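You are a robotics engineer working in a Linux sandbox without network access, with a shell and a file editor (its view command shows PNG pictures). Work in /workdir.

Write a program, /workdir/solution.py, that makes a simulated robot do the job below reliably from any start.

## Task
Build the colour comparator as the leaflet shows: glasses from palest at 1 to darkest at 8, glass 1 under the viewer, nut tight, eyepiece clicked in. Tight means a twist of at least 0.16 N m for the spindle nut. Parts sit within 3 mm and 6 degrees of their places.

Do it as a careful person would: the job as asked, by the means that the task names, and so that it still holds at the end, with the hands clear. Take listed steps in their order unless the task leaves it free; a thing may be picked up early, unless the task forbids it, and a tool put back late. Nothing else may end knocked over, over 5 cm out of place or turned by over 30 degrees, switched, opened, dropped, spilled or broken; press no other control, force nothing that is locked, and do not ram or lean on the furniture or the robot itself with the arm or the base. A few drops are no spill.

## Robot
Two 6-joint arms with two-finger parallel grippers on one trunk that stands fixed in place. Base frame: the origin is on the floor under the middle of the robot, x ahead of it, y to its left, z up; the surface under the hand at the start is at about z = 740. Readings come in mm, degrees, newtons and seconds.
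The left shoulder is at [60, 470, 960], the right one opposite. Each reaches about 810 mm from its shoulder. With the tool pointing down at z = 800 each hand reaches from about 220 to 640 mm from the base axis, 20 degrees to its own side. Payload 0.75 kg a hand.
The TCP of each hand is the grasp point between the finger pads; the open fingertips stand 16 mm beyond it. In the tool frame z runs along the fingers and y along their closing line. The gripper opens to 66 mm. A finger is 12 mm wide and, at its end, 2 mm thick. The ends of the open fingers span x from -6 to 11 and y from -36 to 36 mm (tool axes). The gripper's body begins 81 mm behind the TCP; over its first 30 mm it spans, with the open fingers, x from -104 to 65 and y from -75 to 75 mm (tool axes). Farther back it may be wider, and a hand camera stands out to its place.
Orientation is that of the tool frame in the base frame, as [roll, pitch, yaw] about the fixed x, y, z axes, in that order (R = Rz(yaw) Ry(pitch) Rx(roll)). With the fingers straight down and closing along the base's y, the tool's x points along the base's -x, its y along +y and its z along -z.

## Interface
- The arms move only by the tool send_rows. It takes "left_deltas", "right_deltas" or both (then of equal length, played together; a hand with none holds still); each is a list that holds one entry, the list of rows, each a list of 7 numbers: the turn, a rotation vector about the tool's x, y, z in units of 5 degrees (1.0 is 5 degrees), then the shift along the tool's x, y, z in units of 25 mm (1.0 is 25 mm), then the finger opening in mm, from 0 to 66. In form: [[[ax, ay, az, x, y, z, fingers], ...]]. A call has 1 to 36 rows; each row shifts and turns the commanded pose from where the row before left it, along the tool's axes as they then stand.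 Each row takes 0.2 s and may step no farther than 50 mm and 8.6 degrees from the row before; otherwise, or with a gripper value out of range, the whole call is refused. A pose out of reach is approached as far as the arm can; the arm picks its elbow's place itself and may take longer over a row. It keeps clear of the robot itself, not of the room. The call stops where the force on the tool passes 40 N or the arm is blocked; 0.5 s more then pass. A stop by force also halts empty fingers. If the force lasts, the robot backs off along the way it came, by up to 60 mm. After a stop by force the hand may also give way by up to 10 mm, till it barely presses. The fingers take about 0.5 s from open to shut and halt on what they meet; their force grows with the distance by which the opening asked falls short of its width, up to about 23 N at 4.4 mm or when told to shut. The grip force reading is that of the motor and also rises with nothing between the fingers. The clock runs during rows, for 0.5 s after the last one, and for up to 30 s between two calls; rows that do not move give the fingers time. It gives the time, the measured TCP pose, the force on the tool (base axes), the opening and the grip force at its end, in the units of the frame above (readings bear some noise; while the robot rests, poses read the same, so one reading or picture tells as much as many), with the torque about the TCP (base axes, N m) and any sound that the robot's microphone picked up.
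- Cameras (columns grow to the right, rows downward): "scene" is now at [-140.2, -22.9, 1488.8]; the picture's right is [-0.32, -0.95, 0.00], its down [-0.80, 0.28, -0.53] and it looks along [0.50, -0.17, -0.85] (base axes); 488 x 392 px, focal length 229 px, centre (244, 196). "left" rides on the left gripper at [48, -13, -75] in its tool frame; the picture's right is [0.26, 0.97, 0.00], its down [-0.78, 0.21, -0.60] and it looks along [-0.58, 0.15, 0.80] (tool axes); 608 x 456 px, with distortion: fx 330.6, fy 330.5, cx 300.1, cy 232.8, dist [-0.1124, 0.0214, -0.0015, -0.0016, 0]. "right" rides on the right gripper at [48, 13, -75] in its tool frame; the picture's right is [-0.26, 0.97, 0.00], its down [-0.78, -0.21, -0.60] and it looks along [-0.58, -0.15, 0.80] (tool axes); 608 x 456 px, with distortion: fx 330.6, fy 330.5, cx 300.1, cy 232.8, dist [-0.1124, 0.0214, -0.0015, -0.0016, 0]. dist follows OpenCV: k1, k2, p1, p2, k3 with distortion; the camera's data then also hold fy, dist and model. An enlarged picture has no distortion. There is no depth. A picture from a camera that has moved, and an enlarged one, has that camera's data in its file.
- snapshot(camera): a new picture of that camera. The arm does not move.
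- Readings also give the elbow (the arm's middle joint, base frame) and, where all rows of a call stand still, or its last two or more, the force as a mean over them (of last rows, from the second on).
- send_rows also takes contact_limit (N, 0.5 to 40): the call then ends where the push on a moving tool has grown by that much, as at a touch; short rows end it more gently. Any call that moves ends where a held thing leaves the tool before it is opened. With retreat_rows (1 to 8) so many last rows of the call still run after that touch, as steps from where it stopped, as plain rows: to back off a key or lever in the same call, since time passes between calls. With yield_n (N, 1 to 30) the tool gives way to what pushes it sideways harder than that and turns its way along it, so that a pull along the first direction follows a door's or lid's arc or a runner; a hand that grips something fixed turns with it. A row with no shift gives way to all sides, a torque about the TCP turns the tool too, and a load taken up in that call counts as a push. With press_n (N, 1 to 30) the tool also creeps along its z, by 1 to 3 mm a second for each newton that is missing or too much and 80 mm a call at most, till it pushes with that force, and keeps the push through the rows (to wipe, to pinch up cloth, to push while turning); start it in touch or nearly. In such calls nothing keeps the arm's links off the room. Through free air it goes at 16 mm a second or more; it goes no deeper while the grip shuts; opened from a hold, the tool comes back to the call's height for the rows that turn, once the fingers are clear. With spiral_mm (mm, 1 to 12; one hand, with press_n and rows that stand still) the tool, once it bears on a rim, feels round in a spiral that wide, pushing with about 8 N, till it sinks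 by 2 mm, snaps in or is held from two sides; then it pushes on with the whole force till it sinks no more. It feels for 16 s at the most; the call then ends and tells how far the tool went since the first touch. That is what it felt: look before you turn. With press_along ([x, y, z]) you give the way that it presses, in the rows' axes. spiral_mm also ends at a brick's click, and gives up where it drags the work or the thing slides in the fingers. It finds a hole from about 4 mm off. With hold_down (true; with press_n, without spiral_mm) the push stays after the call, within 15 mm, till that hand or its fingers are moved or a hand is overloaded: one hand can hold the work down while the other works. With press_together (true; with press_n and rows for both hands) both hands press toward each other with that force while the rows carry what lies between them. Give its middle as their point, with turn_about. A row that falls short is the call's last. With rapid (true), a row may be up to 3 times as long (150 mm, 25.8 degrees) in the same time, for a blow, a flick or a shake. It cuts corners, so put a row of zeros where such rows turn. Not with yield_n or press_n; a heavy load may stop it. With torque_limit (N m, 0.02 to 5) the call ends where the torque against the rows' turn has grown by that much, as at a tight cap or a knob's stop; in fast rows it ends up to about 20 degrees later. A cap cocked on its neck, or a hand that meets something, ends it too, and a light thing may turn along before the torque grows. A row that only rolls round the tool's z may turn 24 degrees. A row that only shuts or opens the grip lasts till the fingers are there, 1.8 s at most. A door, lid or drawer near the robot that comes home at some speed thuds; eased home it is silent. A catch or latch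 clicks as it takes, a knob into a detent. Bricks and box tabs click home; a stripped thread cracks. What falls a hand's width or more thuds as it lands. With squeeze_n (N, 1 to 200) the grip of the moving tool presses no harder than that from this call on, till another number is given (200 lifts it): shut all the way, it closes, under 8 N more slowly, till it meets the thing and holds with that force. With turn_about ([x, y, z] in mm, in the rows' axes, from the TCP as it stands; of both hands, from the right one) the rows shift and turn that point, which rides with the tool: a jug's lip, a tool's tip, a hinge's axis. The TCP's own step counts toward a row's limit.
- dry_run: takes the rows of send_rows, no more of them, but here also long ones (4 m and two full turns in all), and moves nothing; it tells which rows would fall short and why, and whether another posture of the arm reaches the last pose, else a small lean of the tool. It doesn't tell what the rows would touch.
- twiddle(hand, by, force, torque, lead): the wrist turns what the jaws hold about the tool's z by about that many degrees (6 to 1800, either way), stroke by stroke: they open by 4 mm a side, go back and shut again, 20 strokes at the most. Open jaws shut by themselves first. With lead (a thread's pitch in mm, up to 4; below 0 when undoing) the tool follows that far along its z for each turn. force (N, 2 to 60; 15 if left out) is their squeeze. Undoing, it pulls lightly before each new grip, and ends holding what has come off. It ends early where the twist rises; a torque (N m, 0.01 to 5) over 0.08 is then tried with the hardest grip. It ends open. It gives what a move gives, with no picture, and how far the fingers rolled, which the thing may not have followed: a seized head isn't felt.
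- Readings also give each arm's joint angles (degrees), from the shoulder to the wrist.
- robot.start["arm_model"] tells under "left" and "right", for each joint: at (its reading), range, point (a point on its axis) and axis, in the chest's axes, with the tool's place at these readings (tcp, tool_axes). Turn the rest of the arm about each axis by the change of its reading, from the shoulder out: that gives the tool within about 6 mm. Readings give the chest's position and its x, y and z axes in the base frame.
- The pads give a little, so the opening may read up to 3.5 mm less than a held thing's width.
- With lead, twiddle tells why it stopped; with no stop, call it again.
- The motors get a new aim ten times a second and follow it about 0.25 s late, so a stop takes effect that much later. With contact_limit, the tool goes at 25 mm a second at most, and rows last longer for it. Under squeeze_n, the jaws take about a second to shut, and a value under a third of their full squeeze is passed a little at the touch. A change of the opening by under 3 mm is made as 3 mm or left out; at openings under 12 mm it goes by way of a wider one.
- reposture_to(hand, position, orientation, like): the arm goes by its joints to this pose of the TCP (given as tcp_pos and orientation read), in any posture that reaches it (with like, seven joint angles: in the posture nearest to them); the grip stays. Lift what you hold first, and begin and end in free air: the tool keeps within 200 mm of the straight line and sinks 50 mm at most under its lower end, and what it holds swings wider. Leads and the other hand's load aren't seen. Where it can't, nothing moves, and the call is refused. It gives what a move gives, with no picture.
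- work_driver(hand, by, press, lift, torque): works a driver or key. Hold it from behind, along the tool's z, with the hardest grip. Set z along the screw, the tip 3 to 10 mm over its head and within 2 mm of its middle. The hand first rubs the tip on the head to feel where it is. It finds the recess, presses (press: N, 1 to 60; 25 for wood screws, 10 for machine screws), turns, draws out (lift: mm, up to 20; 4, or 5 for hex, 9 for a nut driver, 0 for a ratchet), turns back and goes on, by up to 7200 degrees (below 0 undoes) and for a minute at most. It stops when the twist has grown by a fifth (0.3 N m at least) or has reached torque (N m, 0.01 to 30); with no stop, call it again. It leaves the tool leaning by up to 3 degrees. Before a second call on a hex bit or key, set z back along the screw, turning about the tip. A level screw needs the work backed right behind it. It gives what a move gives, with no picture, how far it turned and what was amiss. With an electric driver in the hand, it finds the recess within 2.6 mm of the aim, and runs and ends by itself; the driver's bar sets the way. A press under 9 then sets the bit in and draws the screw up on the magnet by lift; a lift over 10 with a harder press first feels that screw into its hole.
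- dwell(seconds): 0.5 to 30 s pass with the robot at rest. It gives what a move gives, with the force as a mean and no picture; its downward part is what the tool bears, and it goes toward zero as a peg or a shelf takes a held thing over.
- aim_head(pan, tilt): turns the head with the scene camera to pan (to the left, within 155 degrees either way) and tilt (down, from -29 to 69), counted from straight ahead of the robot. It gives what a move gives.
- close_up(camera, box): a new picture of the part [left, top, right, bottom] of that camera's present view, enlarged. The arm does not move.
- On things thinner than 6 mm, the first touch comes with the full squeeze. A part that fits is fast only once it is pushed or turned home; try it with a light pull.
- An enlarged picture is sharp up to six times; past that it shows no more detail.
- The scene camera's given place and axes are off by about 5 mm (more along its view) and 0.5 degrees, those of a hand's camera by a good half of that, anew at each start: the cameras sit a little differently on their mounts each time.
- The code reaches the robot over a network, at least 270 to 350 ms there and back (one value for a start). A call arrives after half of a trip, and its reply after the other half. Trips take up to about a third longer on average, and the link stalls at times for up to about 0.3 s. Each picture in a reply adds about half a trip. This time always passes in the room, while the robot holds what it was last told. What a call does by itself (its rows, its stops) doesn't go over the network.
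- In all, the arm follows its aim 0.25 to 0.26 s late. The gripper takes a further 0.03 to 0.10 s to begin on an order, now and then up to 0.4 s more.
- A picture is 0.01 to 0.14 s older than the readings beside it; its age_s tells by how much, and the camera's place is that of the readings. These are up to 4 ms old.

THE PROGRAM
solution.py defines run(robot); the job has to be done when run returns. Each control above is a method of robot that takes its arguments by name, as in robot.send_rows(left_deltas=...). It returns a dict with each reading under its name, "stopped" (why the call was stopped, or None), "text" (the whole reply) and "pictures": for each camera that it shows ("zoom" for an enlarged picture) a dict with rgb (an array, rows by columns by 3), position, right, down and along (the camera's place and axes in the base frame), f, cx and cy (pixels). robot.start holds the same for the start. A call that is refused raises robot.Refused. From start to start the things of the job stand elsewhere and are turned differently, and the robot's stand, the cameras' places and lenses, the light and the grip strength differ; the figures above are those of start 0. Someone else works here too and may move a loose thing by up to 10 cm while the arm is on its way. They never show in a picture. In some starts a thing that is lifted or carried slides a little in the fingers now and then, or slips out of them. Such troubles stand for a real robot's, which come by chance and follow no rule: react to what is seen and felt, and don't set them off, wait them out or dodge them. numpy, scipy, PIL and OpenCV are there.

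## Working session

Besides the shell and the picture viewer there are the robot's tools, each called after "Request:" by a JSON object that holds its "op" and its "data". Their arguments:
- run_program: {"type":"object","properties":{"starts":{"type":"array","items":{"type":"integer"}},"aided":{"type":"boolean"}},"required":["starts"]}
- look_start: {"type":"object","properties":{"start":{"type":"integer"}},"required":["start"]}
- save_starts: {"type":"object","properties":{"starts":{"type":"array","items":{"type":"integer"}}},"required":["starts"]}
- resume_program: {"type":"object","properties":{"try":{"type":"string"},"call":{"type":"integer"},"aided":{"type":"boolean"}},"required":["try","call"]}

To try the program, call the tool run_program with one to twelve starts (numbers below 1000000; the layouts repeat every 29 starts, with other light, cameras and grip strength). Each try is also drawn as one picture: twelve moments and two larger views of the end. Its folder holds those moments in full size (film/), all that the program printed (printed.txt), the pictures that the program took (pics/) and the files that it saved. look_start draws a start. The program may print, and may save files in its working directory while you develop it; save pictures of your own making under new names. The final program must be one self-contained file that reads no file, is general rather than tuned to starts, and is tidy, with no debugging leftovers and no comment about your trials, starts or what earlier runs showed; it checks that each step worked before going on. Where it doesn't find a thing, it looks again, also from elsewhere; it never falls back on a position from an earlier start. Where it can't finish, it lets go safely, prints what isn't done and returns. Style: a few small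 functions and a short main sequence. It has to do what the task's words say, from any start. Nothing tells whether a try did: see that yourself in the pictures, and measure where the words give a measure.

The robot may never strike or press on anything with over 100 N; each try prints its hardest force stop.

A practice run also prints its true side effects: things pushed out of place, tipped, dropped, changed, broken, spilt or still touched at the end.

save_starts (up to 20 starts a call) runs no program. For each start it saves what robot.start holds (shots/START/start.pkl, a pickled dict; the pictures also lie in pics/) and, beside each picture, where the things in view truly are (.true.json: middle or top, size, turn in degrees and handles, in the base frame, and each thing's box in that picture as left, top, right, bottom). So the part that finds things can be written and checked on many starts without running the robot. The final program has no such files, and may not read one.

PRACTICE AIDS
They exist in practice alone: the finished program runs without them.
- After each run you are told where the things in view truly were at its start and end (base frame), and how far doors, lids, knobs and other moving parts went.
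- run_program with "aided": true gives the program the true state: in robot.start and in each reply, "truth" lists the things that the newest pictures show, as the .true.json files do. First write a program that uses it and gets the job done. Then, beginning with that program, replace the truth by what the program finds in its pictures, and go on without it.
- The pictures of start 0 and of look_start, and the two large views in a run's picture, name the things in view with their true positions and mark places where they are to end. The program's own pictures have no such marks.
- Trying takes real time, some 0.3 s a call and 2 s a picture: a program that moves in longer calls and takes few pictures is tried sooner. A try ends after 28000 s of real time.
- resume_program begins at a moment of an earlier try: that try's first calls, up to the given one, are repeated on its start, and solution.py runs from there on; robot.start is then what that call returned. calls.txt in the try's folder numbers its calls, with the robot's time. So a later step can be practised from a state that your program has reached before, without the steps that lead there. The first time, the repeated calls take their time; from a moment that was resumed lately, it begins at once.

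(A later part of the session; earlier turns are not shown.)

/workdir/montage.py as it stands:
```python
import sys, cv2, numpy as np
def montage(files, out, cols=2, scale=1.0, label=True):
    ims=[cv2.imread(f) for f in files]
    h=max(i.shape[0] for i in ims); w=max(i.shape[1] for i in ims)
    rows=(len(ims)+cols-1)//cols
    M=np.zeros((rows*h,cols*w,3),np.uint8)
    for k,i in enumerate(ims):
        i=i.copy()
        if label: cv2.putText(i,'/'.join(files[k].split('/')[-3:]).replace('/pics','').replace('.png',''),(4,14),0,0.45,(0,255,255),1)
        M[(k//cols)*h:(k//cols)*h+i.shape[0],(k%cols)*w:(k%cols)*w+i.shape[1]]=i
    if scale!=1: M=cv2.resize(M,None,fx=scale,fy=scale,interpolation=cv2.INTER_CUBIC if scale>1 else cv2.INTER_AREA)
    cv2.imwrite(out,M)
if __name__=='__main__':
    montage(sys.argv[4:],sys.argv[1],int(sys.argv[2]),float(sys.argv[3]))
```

View /workdir/tmp/m.png

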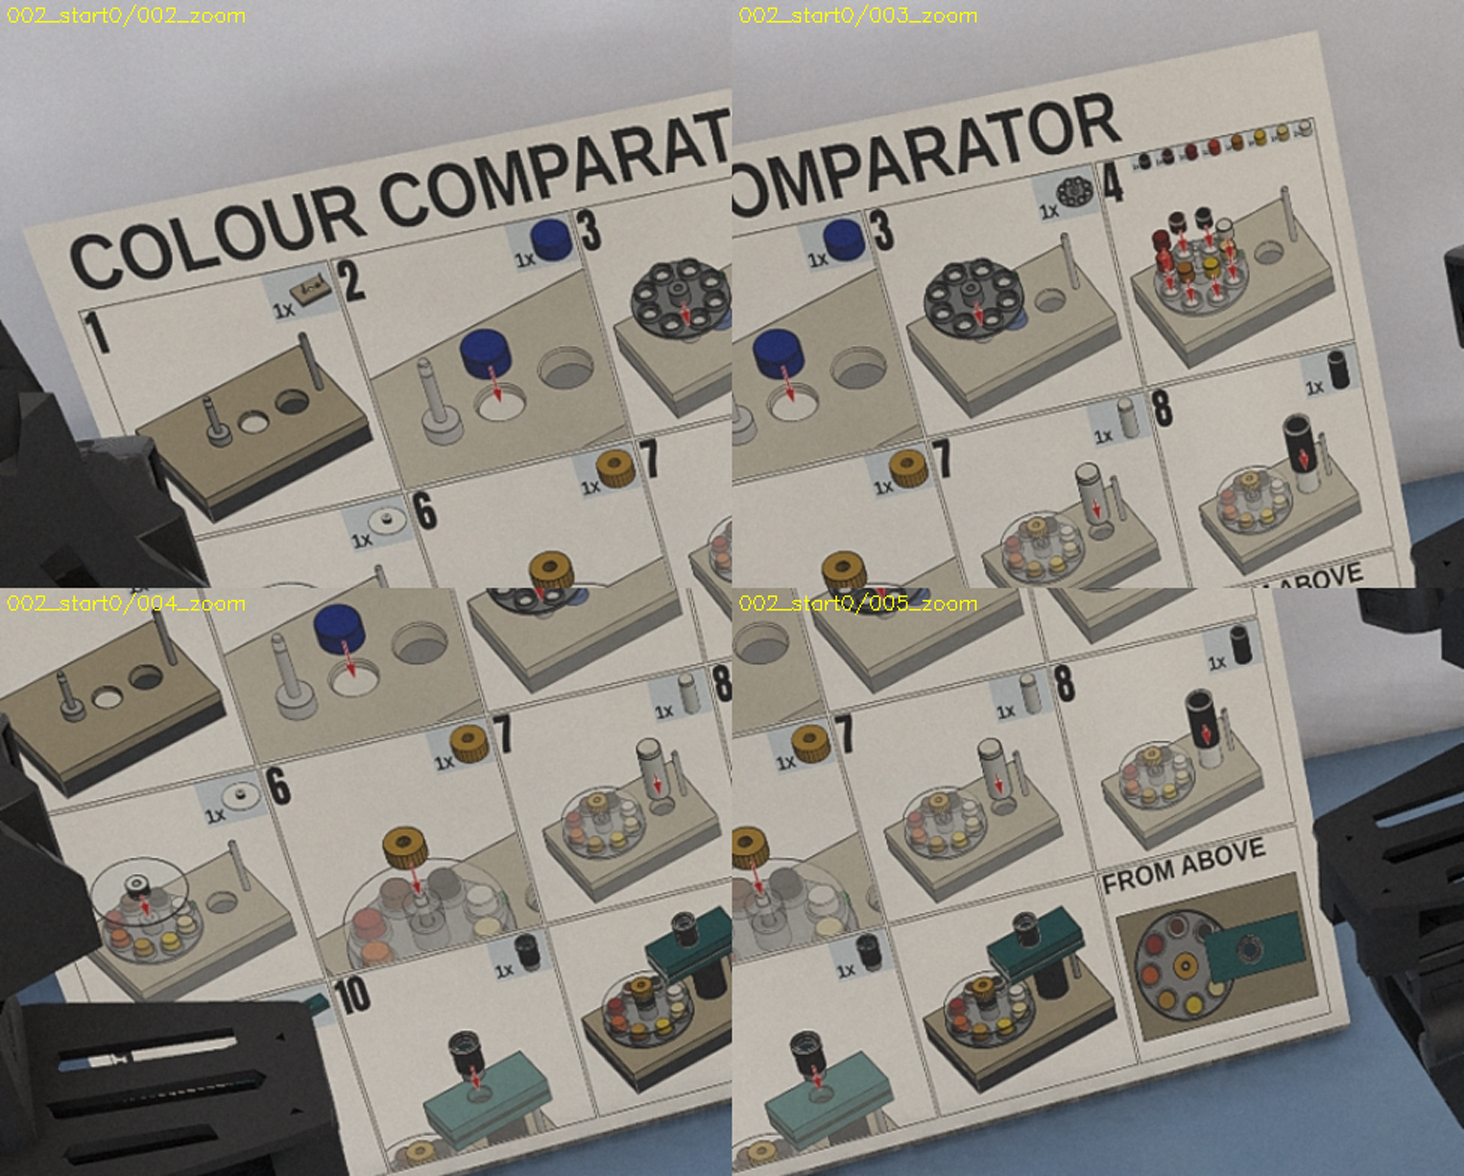

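View /workdir/tmp/m2.png

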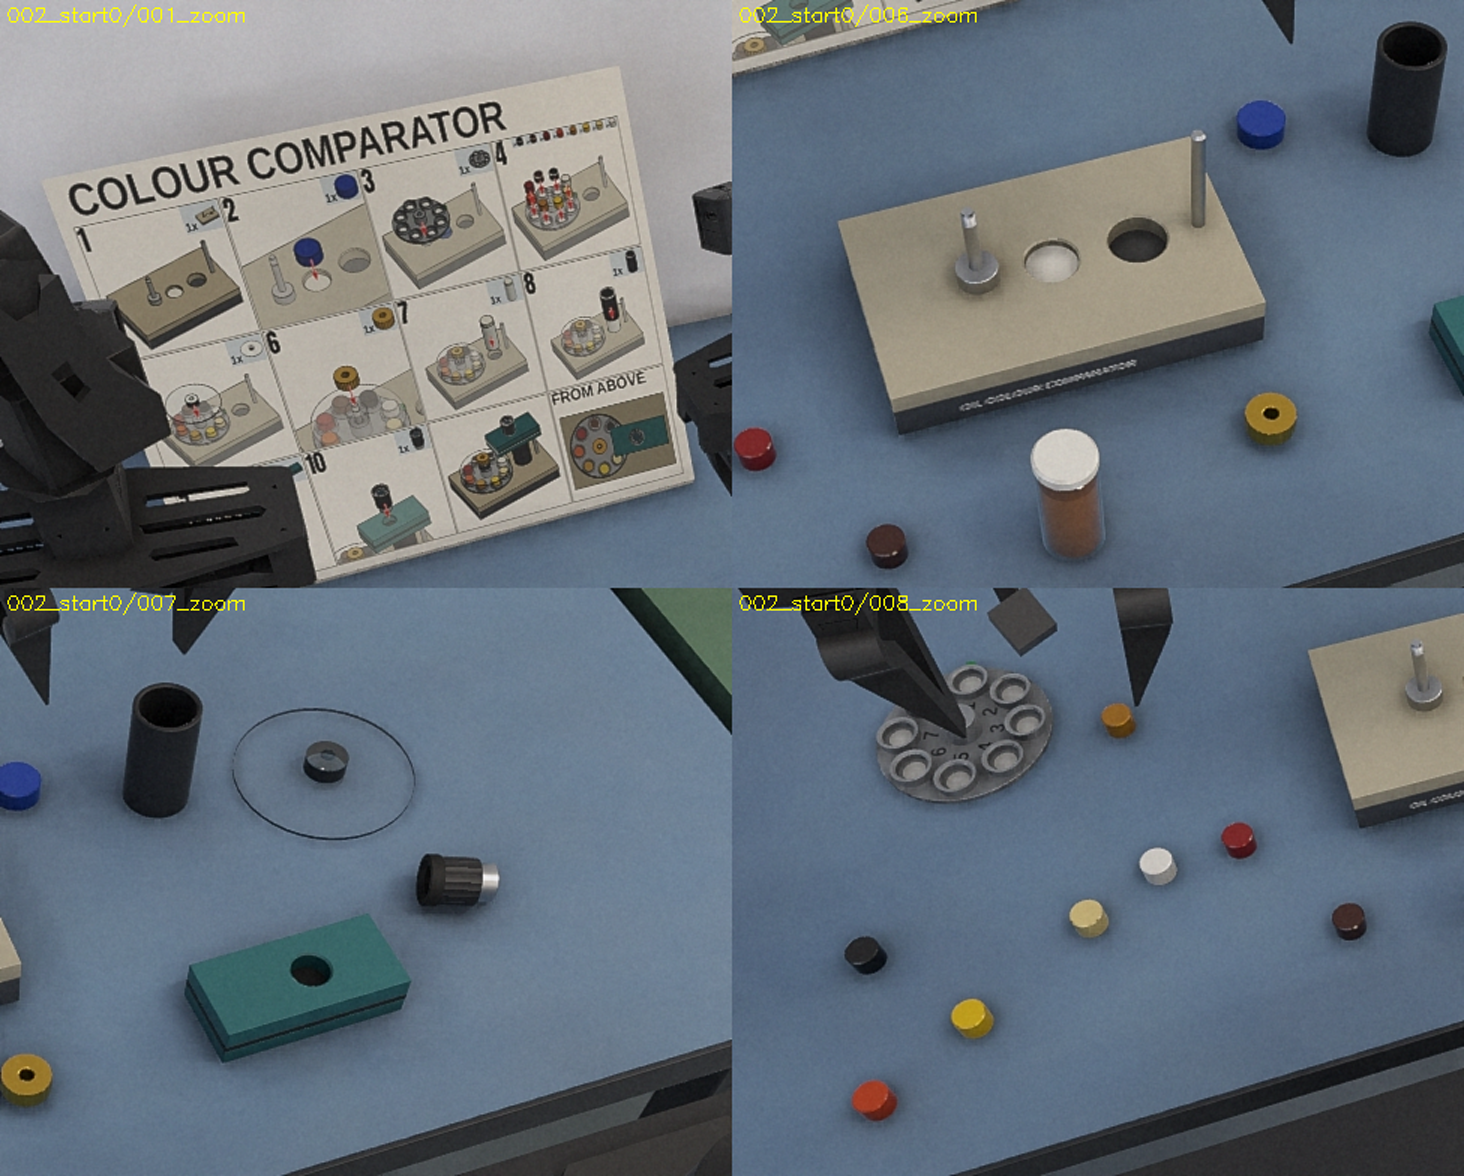

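View /workdir/runs/002_start0/film.png

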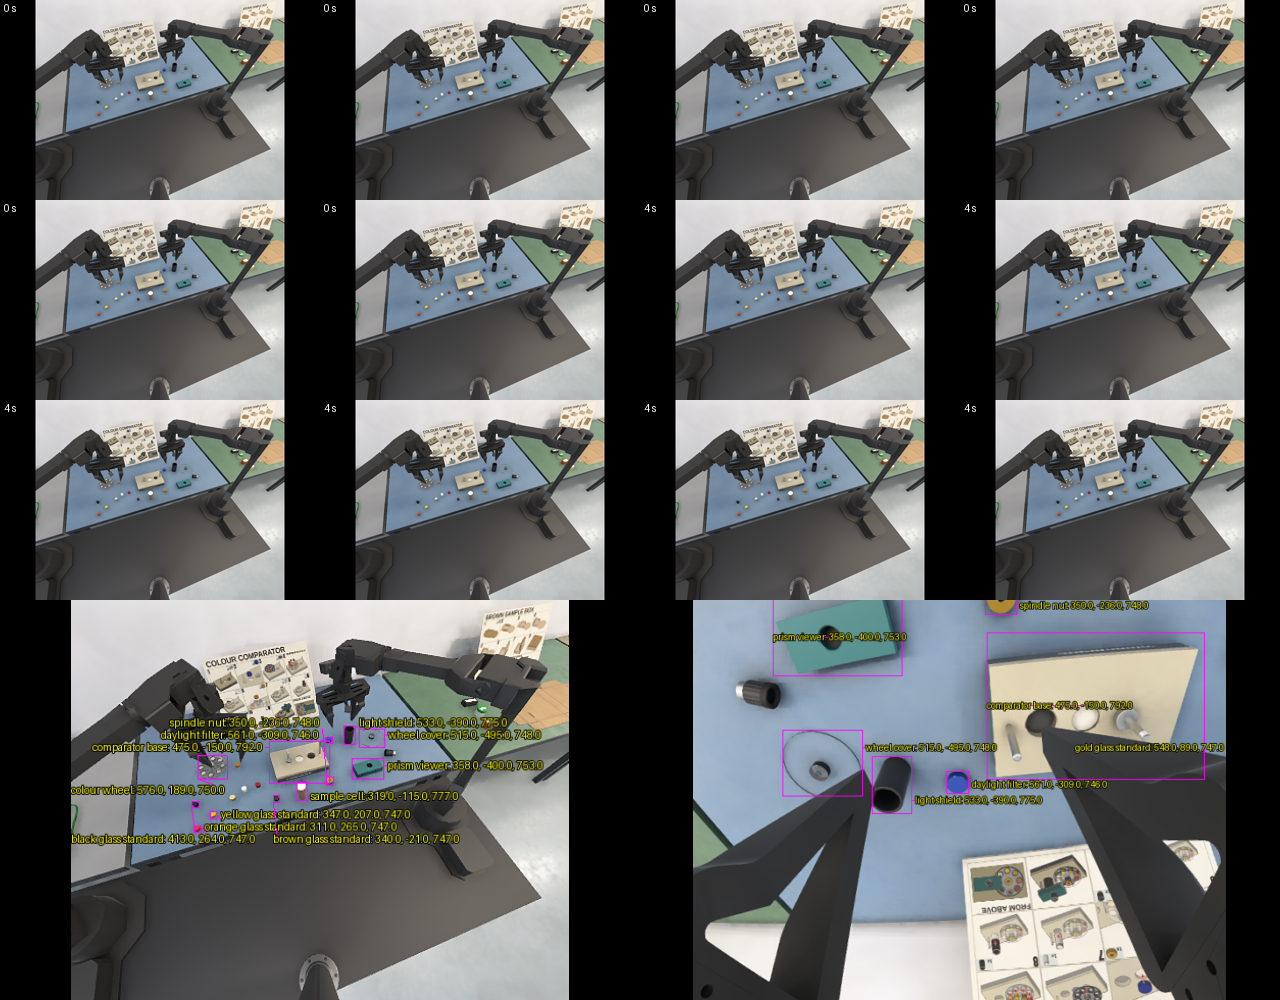

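```bash
cd /workdir; ls shots/0 shots/0/pics; python3 - <<'EOF'
import json,pickle,glob,numpy as np
T={}
for s in range(20):
    d={}
    for f in glob.glob(f'shots/{s}/pics/*.true.json'):
        for t in json.load(open(f))['things']: d[t['name']]=t
    T[s]=d
    st=pickle.load(open(f'shots/{s}/start.pkl','rb'))
    print(s,st['left_tcp_pos'],st['left_orientation'],st['right_tcp_pos'],st['right_orientation'],st['head pan, tilt'],st['pictures']['scene']['position'],st['chest position'])
names=sorted({n for d in T.values() for n in d})
for n in names:
    print(n)
    print('  ',' '.join(f"{s}:({T[s][n]['centre'][0]:.0f},{T[s][n]['centre'][1]:.0f},{T[s][n]['centre'][2]:.0f}|{T[s][n]['yaw']:.0f})" for s in T if n in T[s]))
    print('  ',{tuple(T[s][n]['size'])+(T[s][n]['tilt'],) for s in T if n in T[s]})
EOF
python3 montage.py tmp/m.png 3 1 shots/{1,2,3,4,5,6,7,8,9}/pics/000_scene.png
```

```text
shots/0:
pics
start.pkl

shots/0/pics:
000_left.json
000_left.png
000_left.true.json
000_right.json
000_right.png
000_right.true.json
000_scene.json
000_scene.png
000_scene.true.json
0 [282.3, 66.1, 1061.7] [179.4, -0.3, -180.0] [386.7, -280.0, 1002.3] [-179.8, -0.5, -179.9] [-18.9, 58.2] [-140.2  -22.9 1488.8] [-0.1, 0.1, 959.9]
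1 [342.9, 239.6, 1092.2] [179.5, -0.5, 179.9] [352.9, -28.8, 1011.3] [-179.3, -0.4, -179.9] [6.3, 60.1] [-139.1    7.4 1486.4] [0.1, 0.1, 959.9]
2 [338.8, 103.2, 990.9] [179.4, -0.4, 179.9] [408.1, -193.9, 986.5] [-179.6, -0.6, -180.0] [-17.8, 62.6] [-144.   -20.3 1481.7] [0.1, -0.0, 959.9]
3 [344.4, 236.4, 1025.9] [179.7, -0.5, 179.9] [336.6, -110.5, 1043.1] [-179.3, -0.5, -179.9] [-5.7, 50.4] [-128.5   -7.9 1498.9] [-0.1, -0.1, 960.0]
4 [379.1, 176.7, 985.6] [179.4, -0.5, 179.9] [334.5, -116.4, 1044.1] [-179.4, -0.4, -180.0] [-3.2, 58.9] [-137.5   -3.9 1487.8] [0.1, 0.1, 960.0]
5 [331.2, 126.3, 1023.1] [179.4, -0.5, -180.0] [451.6, -303.7, 1009.1] [180.0, -0.7, -179.9] [-20.5, 46.4] [-129.6  -28.9 1504.4] [-0.0, 0.0, 960.0]
6 [345.3, 77.5, 986.3] [179.3, -0.5, 180.0] [381.3, -171.9, 989.5] [-179.5, -0.4, -179.9] [-3.5, 48.6] [-126.6   -5.  1501.4] [0.0, 0.0, 959.9]
7 [437.0, 272.7, 1017.5] [179.6, -0.6, 180.0] [342.4, -90.1, 1009.3] [-179.5, -0.4, -179.9] [-6.7, 48.1] [-126.5   -9.5 1502. ] [0.0, 0.2, 960.1]
8 [277.5, 85.4, 1064.5] [179.4, -0.3, 179.9] [355.0, -220.9, 999.6] [-179.6, -0.4, -179.9] [-11.3, 51.3] [-130.5  -15.3 1497.6] [-0.0, 0.0, 960.0]
9 [341.7, 283.4, 992.9] [179.6, -0.5, -180.0] [337.1, -108.0, 988.6] [-179.4, -0.5, -179.9] [-9.3, 52.3] [-131.   -12.6 1496.3] [-0.1, -0.0, 959.9]
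10 [280.9, 73.4, 1055.0] [179.3, -0.4, -180.0] [319.6, -153.1, 1023.6] [-179.5, -0.4, -179.9] [-7.3, 59.2] [-138.2   -8.8 1487.5] [0.1, -0.0, 959.9]
11 [388.3, 273.3, 1018.3] [179.6, -0.5, -180.0] [344.9, -79.0, 985.1] [-179.3, -0.4, -179.9] [10.5, 58.7] [-138.2   12.7 1488.1] [0.1, 0.1, 960.0]
12 [342.1, 93.2, 1025.3] [179.3, -0.4, 179.9] [359.4, -214.2, 987.1] [-179.5, -0.4, -180.0] [-14.5, 43.8] [-124.9  -21.2 1508.4] [-0.0, -0.0, 960.0]
13 [362.4, 208.2, 986.4] [179.6, -0.5, 179.9] [344.6, -81.6, 1019.1] [-179.3, -0.5, -179.9] [-0.2, 41.3] [-1.202e+02 -3.000e-01  1.512e+03] [0.1, 0.1, 959.9]
14 [374.3, 186.2, 1016.3] [179.5, -0.5, -180.0] [408.3, -230.8, 999.3] [-179.5, -0.6, -179.9] [-8.6, 43.0] [-122.5  -12.8 1509.5] [0.1, -0.1, 960.2]
15 [384.4, 164.1, 984.1] [179.4, -0.5, 179.9] [278.6, -79.5, 1084.8] [-179.4, -0.4, -179.9] [1.5, 55.7] [-133.6    2.  1491.8] [-0.0, -0.1, 960.1]
16 [455.4, 317.8, 989.3] [179.7, -0.5, 179.9] [345.9, -73.4, 995.7] [-179.4, -0.4, -179.9] [-5.8, 61.3] [-140.4   -6.8 1485. ] [0.1, -0.1, 960.0]
17 [320.8, 150.6, 1027.9] [179.4, -0.4, 180.0] [318.1, -155.6, 1036.6] [-179.6, -0.4, -179.9] [1.8, 43.6] [-122.1    2.8 1508.5] [0.0, 0.2, 960.0]
18 [423.3, 332.1, 1029.3] [179.8, -0.5, 179.9] [347.3, -69.0, 996.7] [-179.4, -0.4, -179.9] [-4.4, 42.1] [-121.1   -6.7 1510.8] [-0.0, -0.1, 960.1]
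19 [287.9, 35.2, 1040.0] [179.3, -0.4, 180.0] [299.3, -352.1, 1088.9] [-179.8, -0.4, -179.9] [-18.2, 49.6] [-131.3  -24.9 1500. ] [-0.1, -0.1, 959.8]
black glass standard
   0:(413,264,747|-106) 1:(392,354,747|-176) 2:(403,218,747|113) 3:(437,305,747|-171) 4:(422,307,747|36) 5:(464,108,747|12) 6:(383,-133,747|-20) 7:(604,50,747|-93) 8:(555,230,747|-74) 9:(403,212,747|32) 10:(661,-75,747|-177) 11:(609,173,747|-145) 12:(360,210,747|133) 13:(313,243,747|174) 15:(351,354,747|-110) 16:(507,198,747|6) 17:(495,198,747|-37) 18:(349,41,747|-52) 19:(396,243,747|-36)
   {(20.0, 20.0, 14.0, 0)}
brown glass standard
   0:(340,-21,747|-164) 1:(409,284,747|-82) 2:(511,151,747|169) 3:(476,374,747|-106) 4:(306,-9,747|-179) 5:(470,57,747|-119) 6:(595,-23,747|65) 7:(357,164,747|-104) 8:(437,39,747|-3) 9:(458,319,747|-31) 10:(412,124,747|115) 12:(513,-196,747|160) 14:(398,159,747|-4) 15:(345,68,747|-144) 16:(298,-24,747|-147) 17:(408,-101,747|104) 18:(401,332,747|166) 19:(457,-72,747|117)
   {(20.0, 20.0, 14.0, 0)}
colour comparator leaflet
   1:(748,-58,873|-85)
   {(420.0, 193.0, 265.0, 0)}
colour wheel
   0:(576,189,750|-11) 1:(527,246,750|-175) 2:(649,115,750|-167) 3:(526,234,750|94) 4:(575,205,750|-110) 5:(573,197,750|-158) 6:(447,161,750|-6) 7:(551,270,750|-119) 8:(643,95,750|9) 9:(623,346,750|-177) 10:(604,289,750|82) 11:(563,372,750|-17) 12:(488,173,750|-156) 13:(602,273,750|85) 14:(526,102,750|-88) 15:(550,307,750|73) 16:(448,336,750|-12) 17:(557,387,750|-173) 18:(575,274,750|-90) 19:(525,74,750|-90)
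   {(118.0, 116.0, 19.0, 0)}
comparator base
   0:(475,-150,792|-91) 1:(444,11,792|89) 2:(539,-58,792|-180) 3:(508,-32,792|-106) 4:(493,-80,792|-87) 5:(515,-128,792|-96) 6:(485,-90,792|-90) 7:(470,-50,792|-83) 8:(538,-190,792|-177) 9:(557,50,792|106) 10:(521,-84,792|-102) 11:(439,80,792|177) 12:(473,-31,792|96) 13:(561,18,792|-71) 14:(502,-99,792|171) 15:(477,79,792|-83) 16:(518,46,792|10) 17:(523,2,792|99) 18:(516,50,792|-84) 19:(459,-196,792|167)
   {(210.0, 132.0, 104.0, 0)}
cream glass standard
   0:(395,131,747|144) 1:(372,164,747|-149) 2:(385,157,747|167) 3:(567,114,747|-77) 4:(358,134,747|47) 5:(500,17,747|-80) 6:(502,69,747|70) 7:(416,272,747|-150) 8:(515,-31,747|-114) 9:(467,406,747|40) 10:(383,-115,747|-155) 11:(365,323,747|9) 12:(629,76,747|-68) 14:(565,206,747|-15) 15:(394,360,747|-55) 16:(376,165,747|-24) 17:(416,152,747|-74) 18:(395,255,747|-118)
   {(20.0, 20.0, 14.0, 0)}
daylight filter
   0:(561,-309,746|-147) 1:(440,-152,746|25) 2:(364,-286,746|-45) 3:(366,119,746|-74) 4:(626,43,746|-138) 5:(366,-223,746|66) 6:(334,35,746|-131) 7:(418,142,746|102) 8:(424,-424,746|171) 9:(466,230,746|-156) 10:(414,185,746|61) 11:(422,365,746|-17) 12:(422,-253,746|95) 13:(435,385,746|120) 14:(325,-295,746|-60) 15:(592,8,746|-123) 16:(413,-199,746|-136) 17:(505,261,746|134) 19:(278,-202,746|90)
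   {(30.0, 30.0, 13.0, 0)}
eyepiece
   1:(369,-350,754|-111) 6:(443,-429,754|120) 10:(596,-413,754|-142) 11:(598,-293,754|-147) 13:(430,-11,754|-99) 14:(590,-340,754|40) 16:(428,-108,754|-175) 17:(498,-210,754|34) 18:(497,-363,754|-87) 19:(458,-538,754|143)
   {(30.0, 30.0, 41.0, 87)}
gold glass standard
   0:(548,89,747|-7) 2:(519,253,747|-133) 3:(256,131,747|103) 4:(391,217,747|-6) 5:(375,30,747|-83) 6:(628,112,747|50) 7:(333,295,747|-53) 8:(578,304,747|-160) 9:(383,162,747|30) 10:(634,68,747|-9) 11:(411,-32,747|109) 12:(597,-160,747|31) 13:(418,126,747|-144) 14:(370,70,747|103) 15:(606,101,747|-165) 16:(618,243,747|11) 17:(419,224,747|-120) 18:(476,290,747|-57) 19:(383,-72,747|11)
   {(20.0, 20.0, 14.0, 0)}
light shield
   0:(533,-390,775|163) 1:(556,-156,775|128) 2:(436,-283,775|131) 3:(354,-205,775|-100) 4:(315,-131,775|49) 5:(642,-204,775|29) 6:(459,-343,775|106) 7:(301,-38,775|-126) 8:(356,-80,775|97) 9:(361,21,775|-46) 10:(686,-165,775|-46) 11:(317,-127,775|-19) 12:(406,-189,775|80) 13:(403,-342,775|161) 14:(334,-437,775|51) 15:(440,-115,775|-106) 16:(517,-345,775|20) 17:(308,-49,775|-119) 18:(359,-362,775|140) 19:(415,-335,775|134)
   {(41.0, 41.0, 70.0, 0)}
orange glass standard
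   0:(311,265,747|-155) 1:(271,254,747|-15) 2:(391,48,747|93) 3:(297,198,747|-49) 4:(312,307,747|132) 5:(396,-28,747|33) 6:(431,47,747|-43) 7:(412,360,747|-153) 8:(346,254,747|91) 9:(384,100,747|172) 10:(433,406,747|-27) 11:(347,188,747|-115) 12:(349,30,747|-108) 13:(390,-90,747|-34) 14:(452,299,747|-99) 15:(326,257,747|34) 16:(454,215,747|101) 18:(662,258,747|7) 19:(336,-2,747|34)
   {(20.0, 20.0, 14.0, 0)}
prism viewer
   0:(358,-400,753|91) 1:(318,-224,753|13) 2:(334,-381,753|-23) 3:(315,-455,753|-115) 4:(320,-387,753|-81) 5:(375,-523,753|-101) 6:(346,-378,753|93) 7:(339,-455,753|97) 8:(343,-352,753|77) 9:(351,-231,753|-171) 10:(447,-467,753|-55) 11:(402,-338,753|-23) 12:(382,-517,753|3) 13:(393,-190,753|-102) 14:(437,-531,753|24) 15:(349,-326,753|-126) 16:(322,-352,753|71) 17:(321,-215,753|55) 18:(407,-252,753|-67) 19:(345,-522,753|-52)
   {(111.0, 52.0, 26.0, 0)}
red glass standard
   0:(423,31,747|32) 1:(284,428,747|145) 2:(470,77,747|-161) 3:(333,315,747|22) 4:(351,16,747|123) 5:(605,12,747|-146) 6:(354,278,747|-7) 7:(605,-80,747|56) 8:(386,121,747|-163) 9:(347,250,747|163) 11:(347,279,747|-155) 12:(350,-25,747|-155) 13:(505,250,747|-88) 14:(301,84,747|14) 15:(471,469,747|41) 17:(402,34,747|-74) 18:(426,387,747|-4) 19:(567,-16,747|-31)
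   {(20.0, 20.0, 14.0, 0)}
sample cell
   0:(319,-115,777|134) 1:(286,38,777|94) 2:(486,-206,777|146) 3:(491,-211,777|-140) 4:(617,-219,777|-171) 5:(381,-282,777|107) 6:(535,-497,777|-113) 7:(430,-316,777|-70) 8:(348,-451,777|107) 9:(377,-307,777|-101) 10:(395,-33,777|179) 11:(487,244,777|97) 12:(470,-351,777|-65) 13:(602,-165,777|-56) 14:(329,-21,777|-40) 15:(328,-222,777|134) 16:(328,-92,777|140) 17:(422,-276,777|17) 18:(454,-119,777|-58) 19:(412,-422,777|78)
   {(33.0, 33.0, 75.0, 0)}
spindle nut
   0:(350,-236,748|-151) 1:(265,-117,748|-99) 2:(336,-203,748|-147) 3:(269,-29,748|-73) 4:(319,-242,748|122) 5:(351,-111,748|-73) 6:(362,-70,748|-99) 7:(383,-263,748|-168) 8:(339,-137,748|-160) 9:(414,-81,748|139) 10:(462,-263,748|-132) 11:(386,-96,748|36) 12:(290,32,748|-18) 13:(430,70,748|31) 14:(339,-212,748|-26) 15:(349,-163,748|-115) 16:(286,156,748|-165) 17:(294,25,748|30) 18:(384,-120,748|-3) 19:(294,-367,748|-155)
   {(28.0, 28.0, 15.0, 0)}
wheel cover
   0:(515,-495,748|86) 1:(507,-302,748|127) 2:(559,-377,748|169) 3:(566,-344,748|-98) 4:(580,-333,748|-121) 5:(523,-356,748|1) 6:(606,-290,748|169) 7:(608,-309,748|-146) 8:(576,-387,748|-145) 9:(612,-195,748|37) 10:(564,-280,748|99) 11:(505,-161,748|-30) 12:(609,-291,748|5) 13:(559,-323,748|156) 14:(468,-309,748|-151) 15:(560,-153,748|74) 16:(557,-200,748|-105) 17:(639,-240,748|124) 18:(581,-199,748|22) 19:(588,-380,748|93)
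   {(112.0, 112.0, 16.0, 0)}
white glass standard
   0:(420,84,747|-101) 2:(533,70,747|-178) 3:(407,186,747|-178) 4:(364,376,747|24) 5:(391,281,747|130) 7:(350,422,747|-70) 8:(568,-45,747|81) 9:(410,403,747|-118) 10:(410,74,747|142) 11:(429,287,747|106) 12:(482,372,747|123) 13:(356,372,747|83) 14:(617,159,747|15) 15:(640,166,747|45) 16:(374,107,747|22) 17:(365,87,747|-169) 18:(359,145,747|-140) 19:(286,259,747|-167)
   {(20.0, 20.0, 14.0, 0)}
yellow glass standard
   0:(347,207,747|98) 1:(312,360,747|-99) 2:(291,126,747|-86) 3:(325,242,747|32) 4:(395,76,747|-10) 5:(364,115,747|1) 6:(316,-86,747|46) 7:(316,71,747|87) 8:(506,14,747|-126) 9:(505,343,747|63) 10:(472,97,747|-1) 11:(392,479,747|115) 12:(376,267,747|-78) 13:(360,70,747|-154) 14:(464,197,747|-98) 15:(391,298,747|-97) 17:(362,311,747|142) 18:(470,201,747|-141) 19:(289,80,747|45)
   {(20.0, 20.0, 14.0, 0)}
```

View /workdir/tmp/m.png

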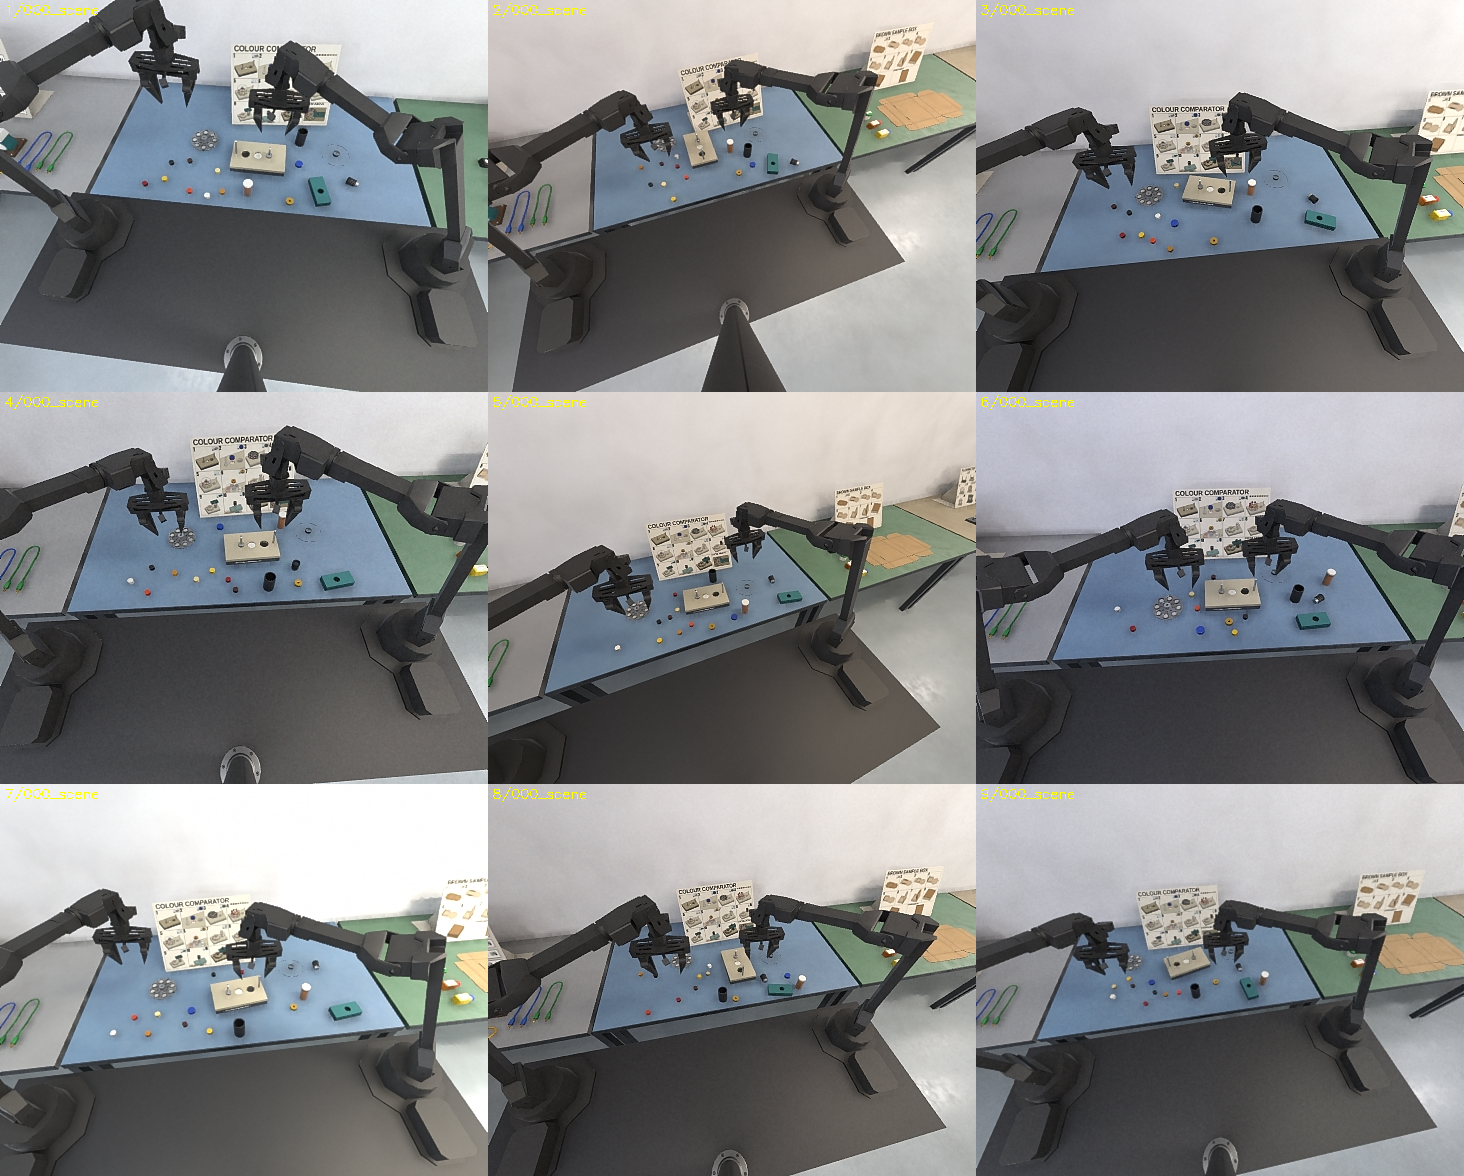

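```bash
cd /workdir; cat > solution.py <<'EOF'
import numpy as np, pickle, time, os
from scipy.spatial.transform import Rotation as Rot
def pose(r,h):
    return np.array(r[h+'_tcp_pos']), Rot.from_euler('xyz',r[h+'_orientation'],degrees=True).as_matrix()
def show(tag,r,h):
    print(tag, r['clock'], r[h+'_tcp_pos'], r[h+'_orientation'], r[h+'_contact_force'], r[h+'_width'], r['stopped'], list(r.get('pictures',{})), 'real %.1f'%(time.time()-T0))
T0=time.time()
def run(robot):
    print(os.getcwd(), os.listdir('.'), os.cpu_count())
    s = robot.start
    h='right'
    show('start',s,h)
    r=robot.send_rows(right_deltas=[[[0,0,0,0,0,0,66]]]); show('zero',r,h); print(r['text']); print(list(r))
    for i in range(3):
        r=robot.send_rows(right_deltas=[[[0,0,0,0,0,0,66]]]); show('zero',r,h)
    r=robot.send_rows(right_deltas=[[[0,0,0,0,0,1,66]]*3]); show('z75',r,h)
    r=robot.dwell(seconds=1); show('dwell',r,h)
    for i in range(3):
        r=robot.send_rows(right_deltas=[[[0,0,0,0,0,0,66]]]); show('zero',r,h)
    for i in range(8):
        r=robot.send_rows(right_deltas=[[[0,0,0,0.04,0,0,66]]]); show('x+1',r,h)
    for i in range(8):
        r=robot.send_rows(right_deltas=[[[0,0,0,-0.04,0,0,66]]]); show('x-1',r,h)
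    for i in range(8):
        r=robot.send_rows(right_deltas=[[[0,0,0,0,0,0.04,66]]]); show('z+1',r,h)
    for i in range(8):
        r=robot.send_rows(right_deltas=[[[0,0,0,0,0,-0.04,66]]]); show('z-1',r,h)
    r=robot.snapshot(camera='right'); print(r['text'], list(r))
    print('real %.1f'%(time.time()-T0))
    r=robot.close_up(camera='right',box=[200,100,400,250]); print(r['text'], list(r), {k:(v if k!='rgb' else v.shape) for k,v in r['pictures']['zoom'].items()})
    print('real %.1f'%(time.time()-T0))
    r=robot.dry_run(right_deltas=[[[0,0,0,-20,0,0,66]]]); print(r)
    r=robot.dry_run(right_deltas=[[[0,0,30,0,0,0,66]],]); print(r)
    r=robot.dry_run(right_deltas=[[[0,0,0,1,0,0,66]],]); print(r)
    open('hello.txt','w').write('x')
EOF
```

```text
(no output)
```

Request:
{"op": "run_program", "data": {"starts": [0]}}

```text
start 0: the program ran to its end; ended at 45 s after 46 calls; force stops 0; side effects: none; picture: runs/003_start0/film.png
truly, at the start (base frame, mm): comparator base middle [475.0, -150.0, 792.0], turned -91.0 degrees; daylight filter middle [561.0, -309.0, 746.0], turned -147.0 degrees; colour wheel middle [576.0, 189.0, 750.0], turned -11.0 degrees; white glass standard middle [420.0, 84.0, 747.0], turned -101.0 degrees; cream glass standard middle [395.0, 131.0, 747.0], turned 144.0 degrees; yellow glass standard middle [347.0, 207.0, 747.0], turned 98.0 degrees; gold glass standard middle [548.0, 89.0, 747.0], turned -7.0 degrees; orange glass standard middle [311.0, 265.0, 747.0], turned -155.0 degrees; red glass standard middle [423.0, 31.0, 747.0], turned 32.0 degrees; brown glass standard middle [340.0, -21.0, 747.0], turned -164.0 degrees; black glass standard middle [413.0, 264.0, 747.0], turned -106.0 degrees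; wheel cover middle [515.0, -495.0, 748.0], turned 86.0 degrees; sample cell middle [319.0, -115.0, 777.0], turned 134.0 degrees; light shield middle [533.0, -390.0, 775.0], turned 163.0 degrees; prism viewer middle [358.0, -400.0, 753.0], turned 91.0 degrees; spindle nut middle [350.0, -236.0, 748.0], turned -151.0 degrees
truly, at the end (base frame, mm): comparator base middle [475.0, -150.0, 792.0], turned -91.0 degrees; daylight filter middle [561.0, -309.0, 746.0], turned -147.0 degrees; colour wheel middle [576.0, 189.0, 750.0], turned -11.0 degrees; white glass standard middle [420.0, 84.0, 747.0], turned -101.0 degrees; cream glass standard middle [395.0, 131.0, 747.0], turned 144.0 degrees; yellow glass standard middle [347.0, 207.0, 747.0], turned 98.0 degrees; gold glass standard middle [548.0, 89.0, 747.0], turned -7.0 degrees; orange glass standard middle [311.0, 265.0, 747.0], turned -155.0 degrees; red glass standard middle [423.0, 31.0, 747.0], turned 32.0 degrees; brown glass standard middle [340.0, -21.0, 747.0], turned -164.0 degrees; black glass standard middle [413.0, 264.0, 747.0], turned -106.0 degrees; wheel cover middle [515.0, -495.0, 748.0], turned 86.0 degrees; sample cell middle [319.0, -115.0, 777.0], turned 134.0 degrees; light shield middle [533.0, -390.0, 775.0], turned 163.0 degrees; prism viewer middle [358.0, -400.0, 753.0], turned 91.0 degrees; spindle nut middle [350.0, -236.0, 748.0], turned -151.0 degrees
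66.0 None [] real 25.9
z+1 32.9 [386.9, -279.6, 927.4] [179.7, 0.1, -180.0] [-0.7, 0.1, 3.8] 66.0 None [] real 27.1
z+1 33.9 [387.2, -279.7, 926.7] [179.7, 0.1, -180.0] [0.3, 1.5, 5.2] 66.0 None [] real 28.0
z+1 35.0 [387.1, -279.8, 926.2] [179.7, 0.1, -180.0] [0.9, 1.0, 4.4] 66.0 None [] real 29.0
z-1 36.0 [386.9, -279.9, 925.8] [179.7, 0.0, -180.0] [-2.6, -1.6, 2.6] 66.0 None [] real 29.8
z-1 37.0 [386.9, -279.9, 925.6] [179.7, 0.0, -180.0] [-3.7, -2.2, 1.5] 66.0 None [] real 30.6
z-1 38.0 [386.6, -280.1, 925.6] [179.8, -0.1, 180.0] [-4.8, -2.0, -0.2] 66.0 None [] real 31.8
z-1 39.0 [386.6, -280.1, 925.6] [179.8, -0.1, 180.0] [-3.7, -1.7, -0.7] 66.0 None [] real 32.7
z-1 40.0 [386.3, -280.3, 925.7] [179.9, -0.2, 180.0] [-3.5, -1.3, -1.2] 66.0 None [] real 33.6
z-1 41.1 [385.8, -280.6, 925.8] [180.0, -0.4, 180.0] [-6.6, -2.6, -2.7] 66.0 None [] real 34.7
z-1 42.1 [385.3, -281.0, 925.7] [180.0, -0.5, 180.0] [-6.4, -4.0, -2.2] 66.0 None [] real 35.6
z-1 43.1 [385.0, -281.3, 925.9] [-179.9, -0.6, -180.0] [-5.4, -2.7, -2.1] 66.0 None [] real 36.9
taken ['stopped', 'text', 'taken', 'pictures']
real 38.1
2.95 times; it has an f, cx and cy of its own ['stopped', 'text', '2.95 times; it has an f, cx and cy of its own', 'pictures'] {'position': array([ 338. , -267.1, 1001.5]), 'right': array([ 0.2556,  0.9668, -0.0048]), 'down': array([ 0.7826, -0.204 ,  0.5882]), 'along': array([ 0.5676, -0.1541, -0.8088]), 'f': 975.5, 'cx': 303.5, 'cy': 402.8, 'age_s': 0.041, 'rgb': (454, 608, 3)}
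real 39.1
{'stopped': None, 'text': 'right hand would fall short: row 1 (row 1: the arm is stretched; short by 277.0 mm and 0.0 degrees; no clear posture reaches the last pose from here)', 'right hand would fall short': 'row 1 (row 1: the arm is stretched; short by 277.0 mm and 0.0 degrees; no clear posture reaches the last pose from here)', 'pictures': {}}
{'stopped': None, 'text': 'right hand would fall short: row 1 (row 1: joint 6 at its end (1 is at the shoulder); short by 1.0 mm and 4.0 degrees; no clear posture reaches the last pose from here; it does with the tool turned by [13.0, 8.0, 0.0] degrees about the base axes)', 'right hand would fall short': 'row 1 (row 1: joint 6 at its end (1 is at the shoulder); short by 1.0 mm and 4.0 degrees; no clear posture reaches the last pose from here; it does with the tool turned by [13.0, 8.0, 0.0] degrees about the base axes)', 'pictures': {}}
{'stopped': None, 'text': 'every row is in reach', 'every row is in reach': '', 'pictures': {}}
```

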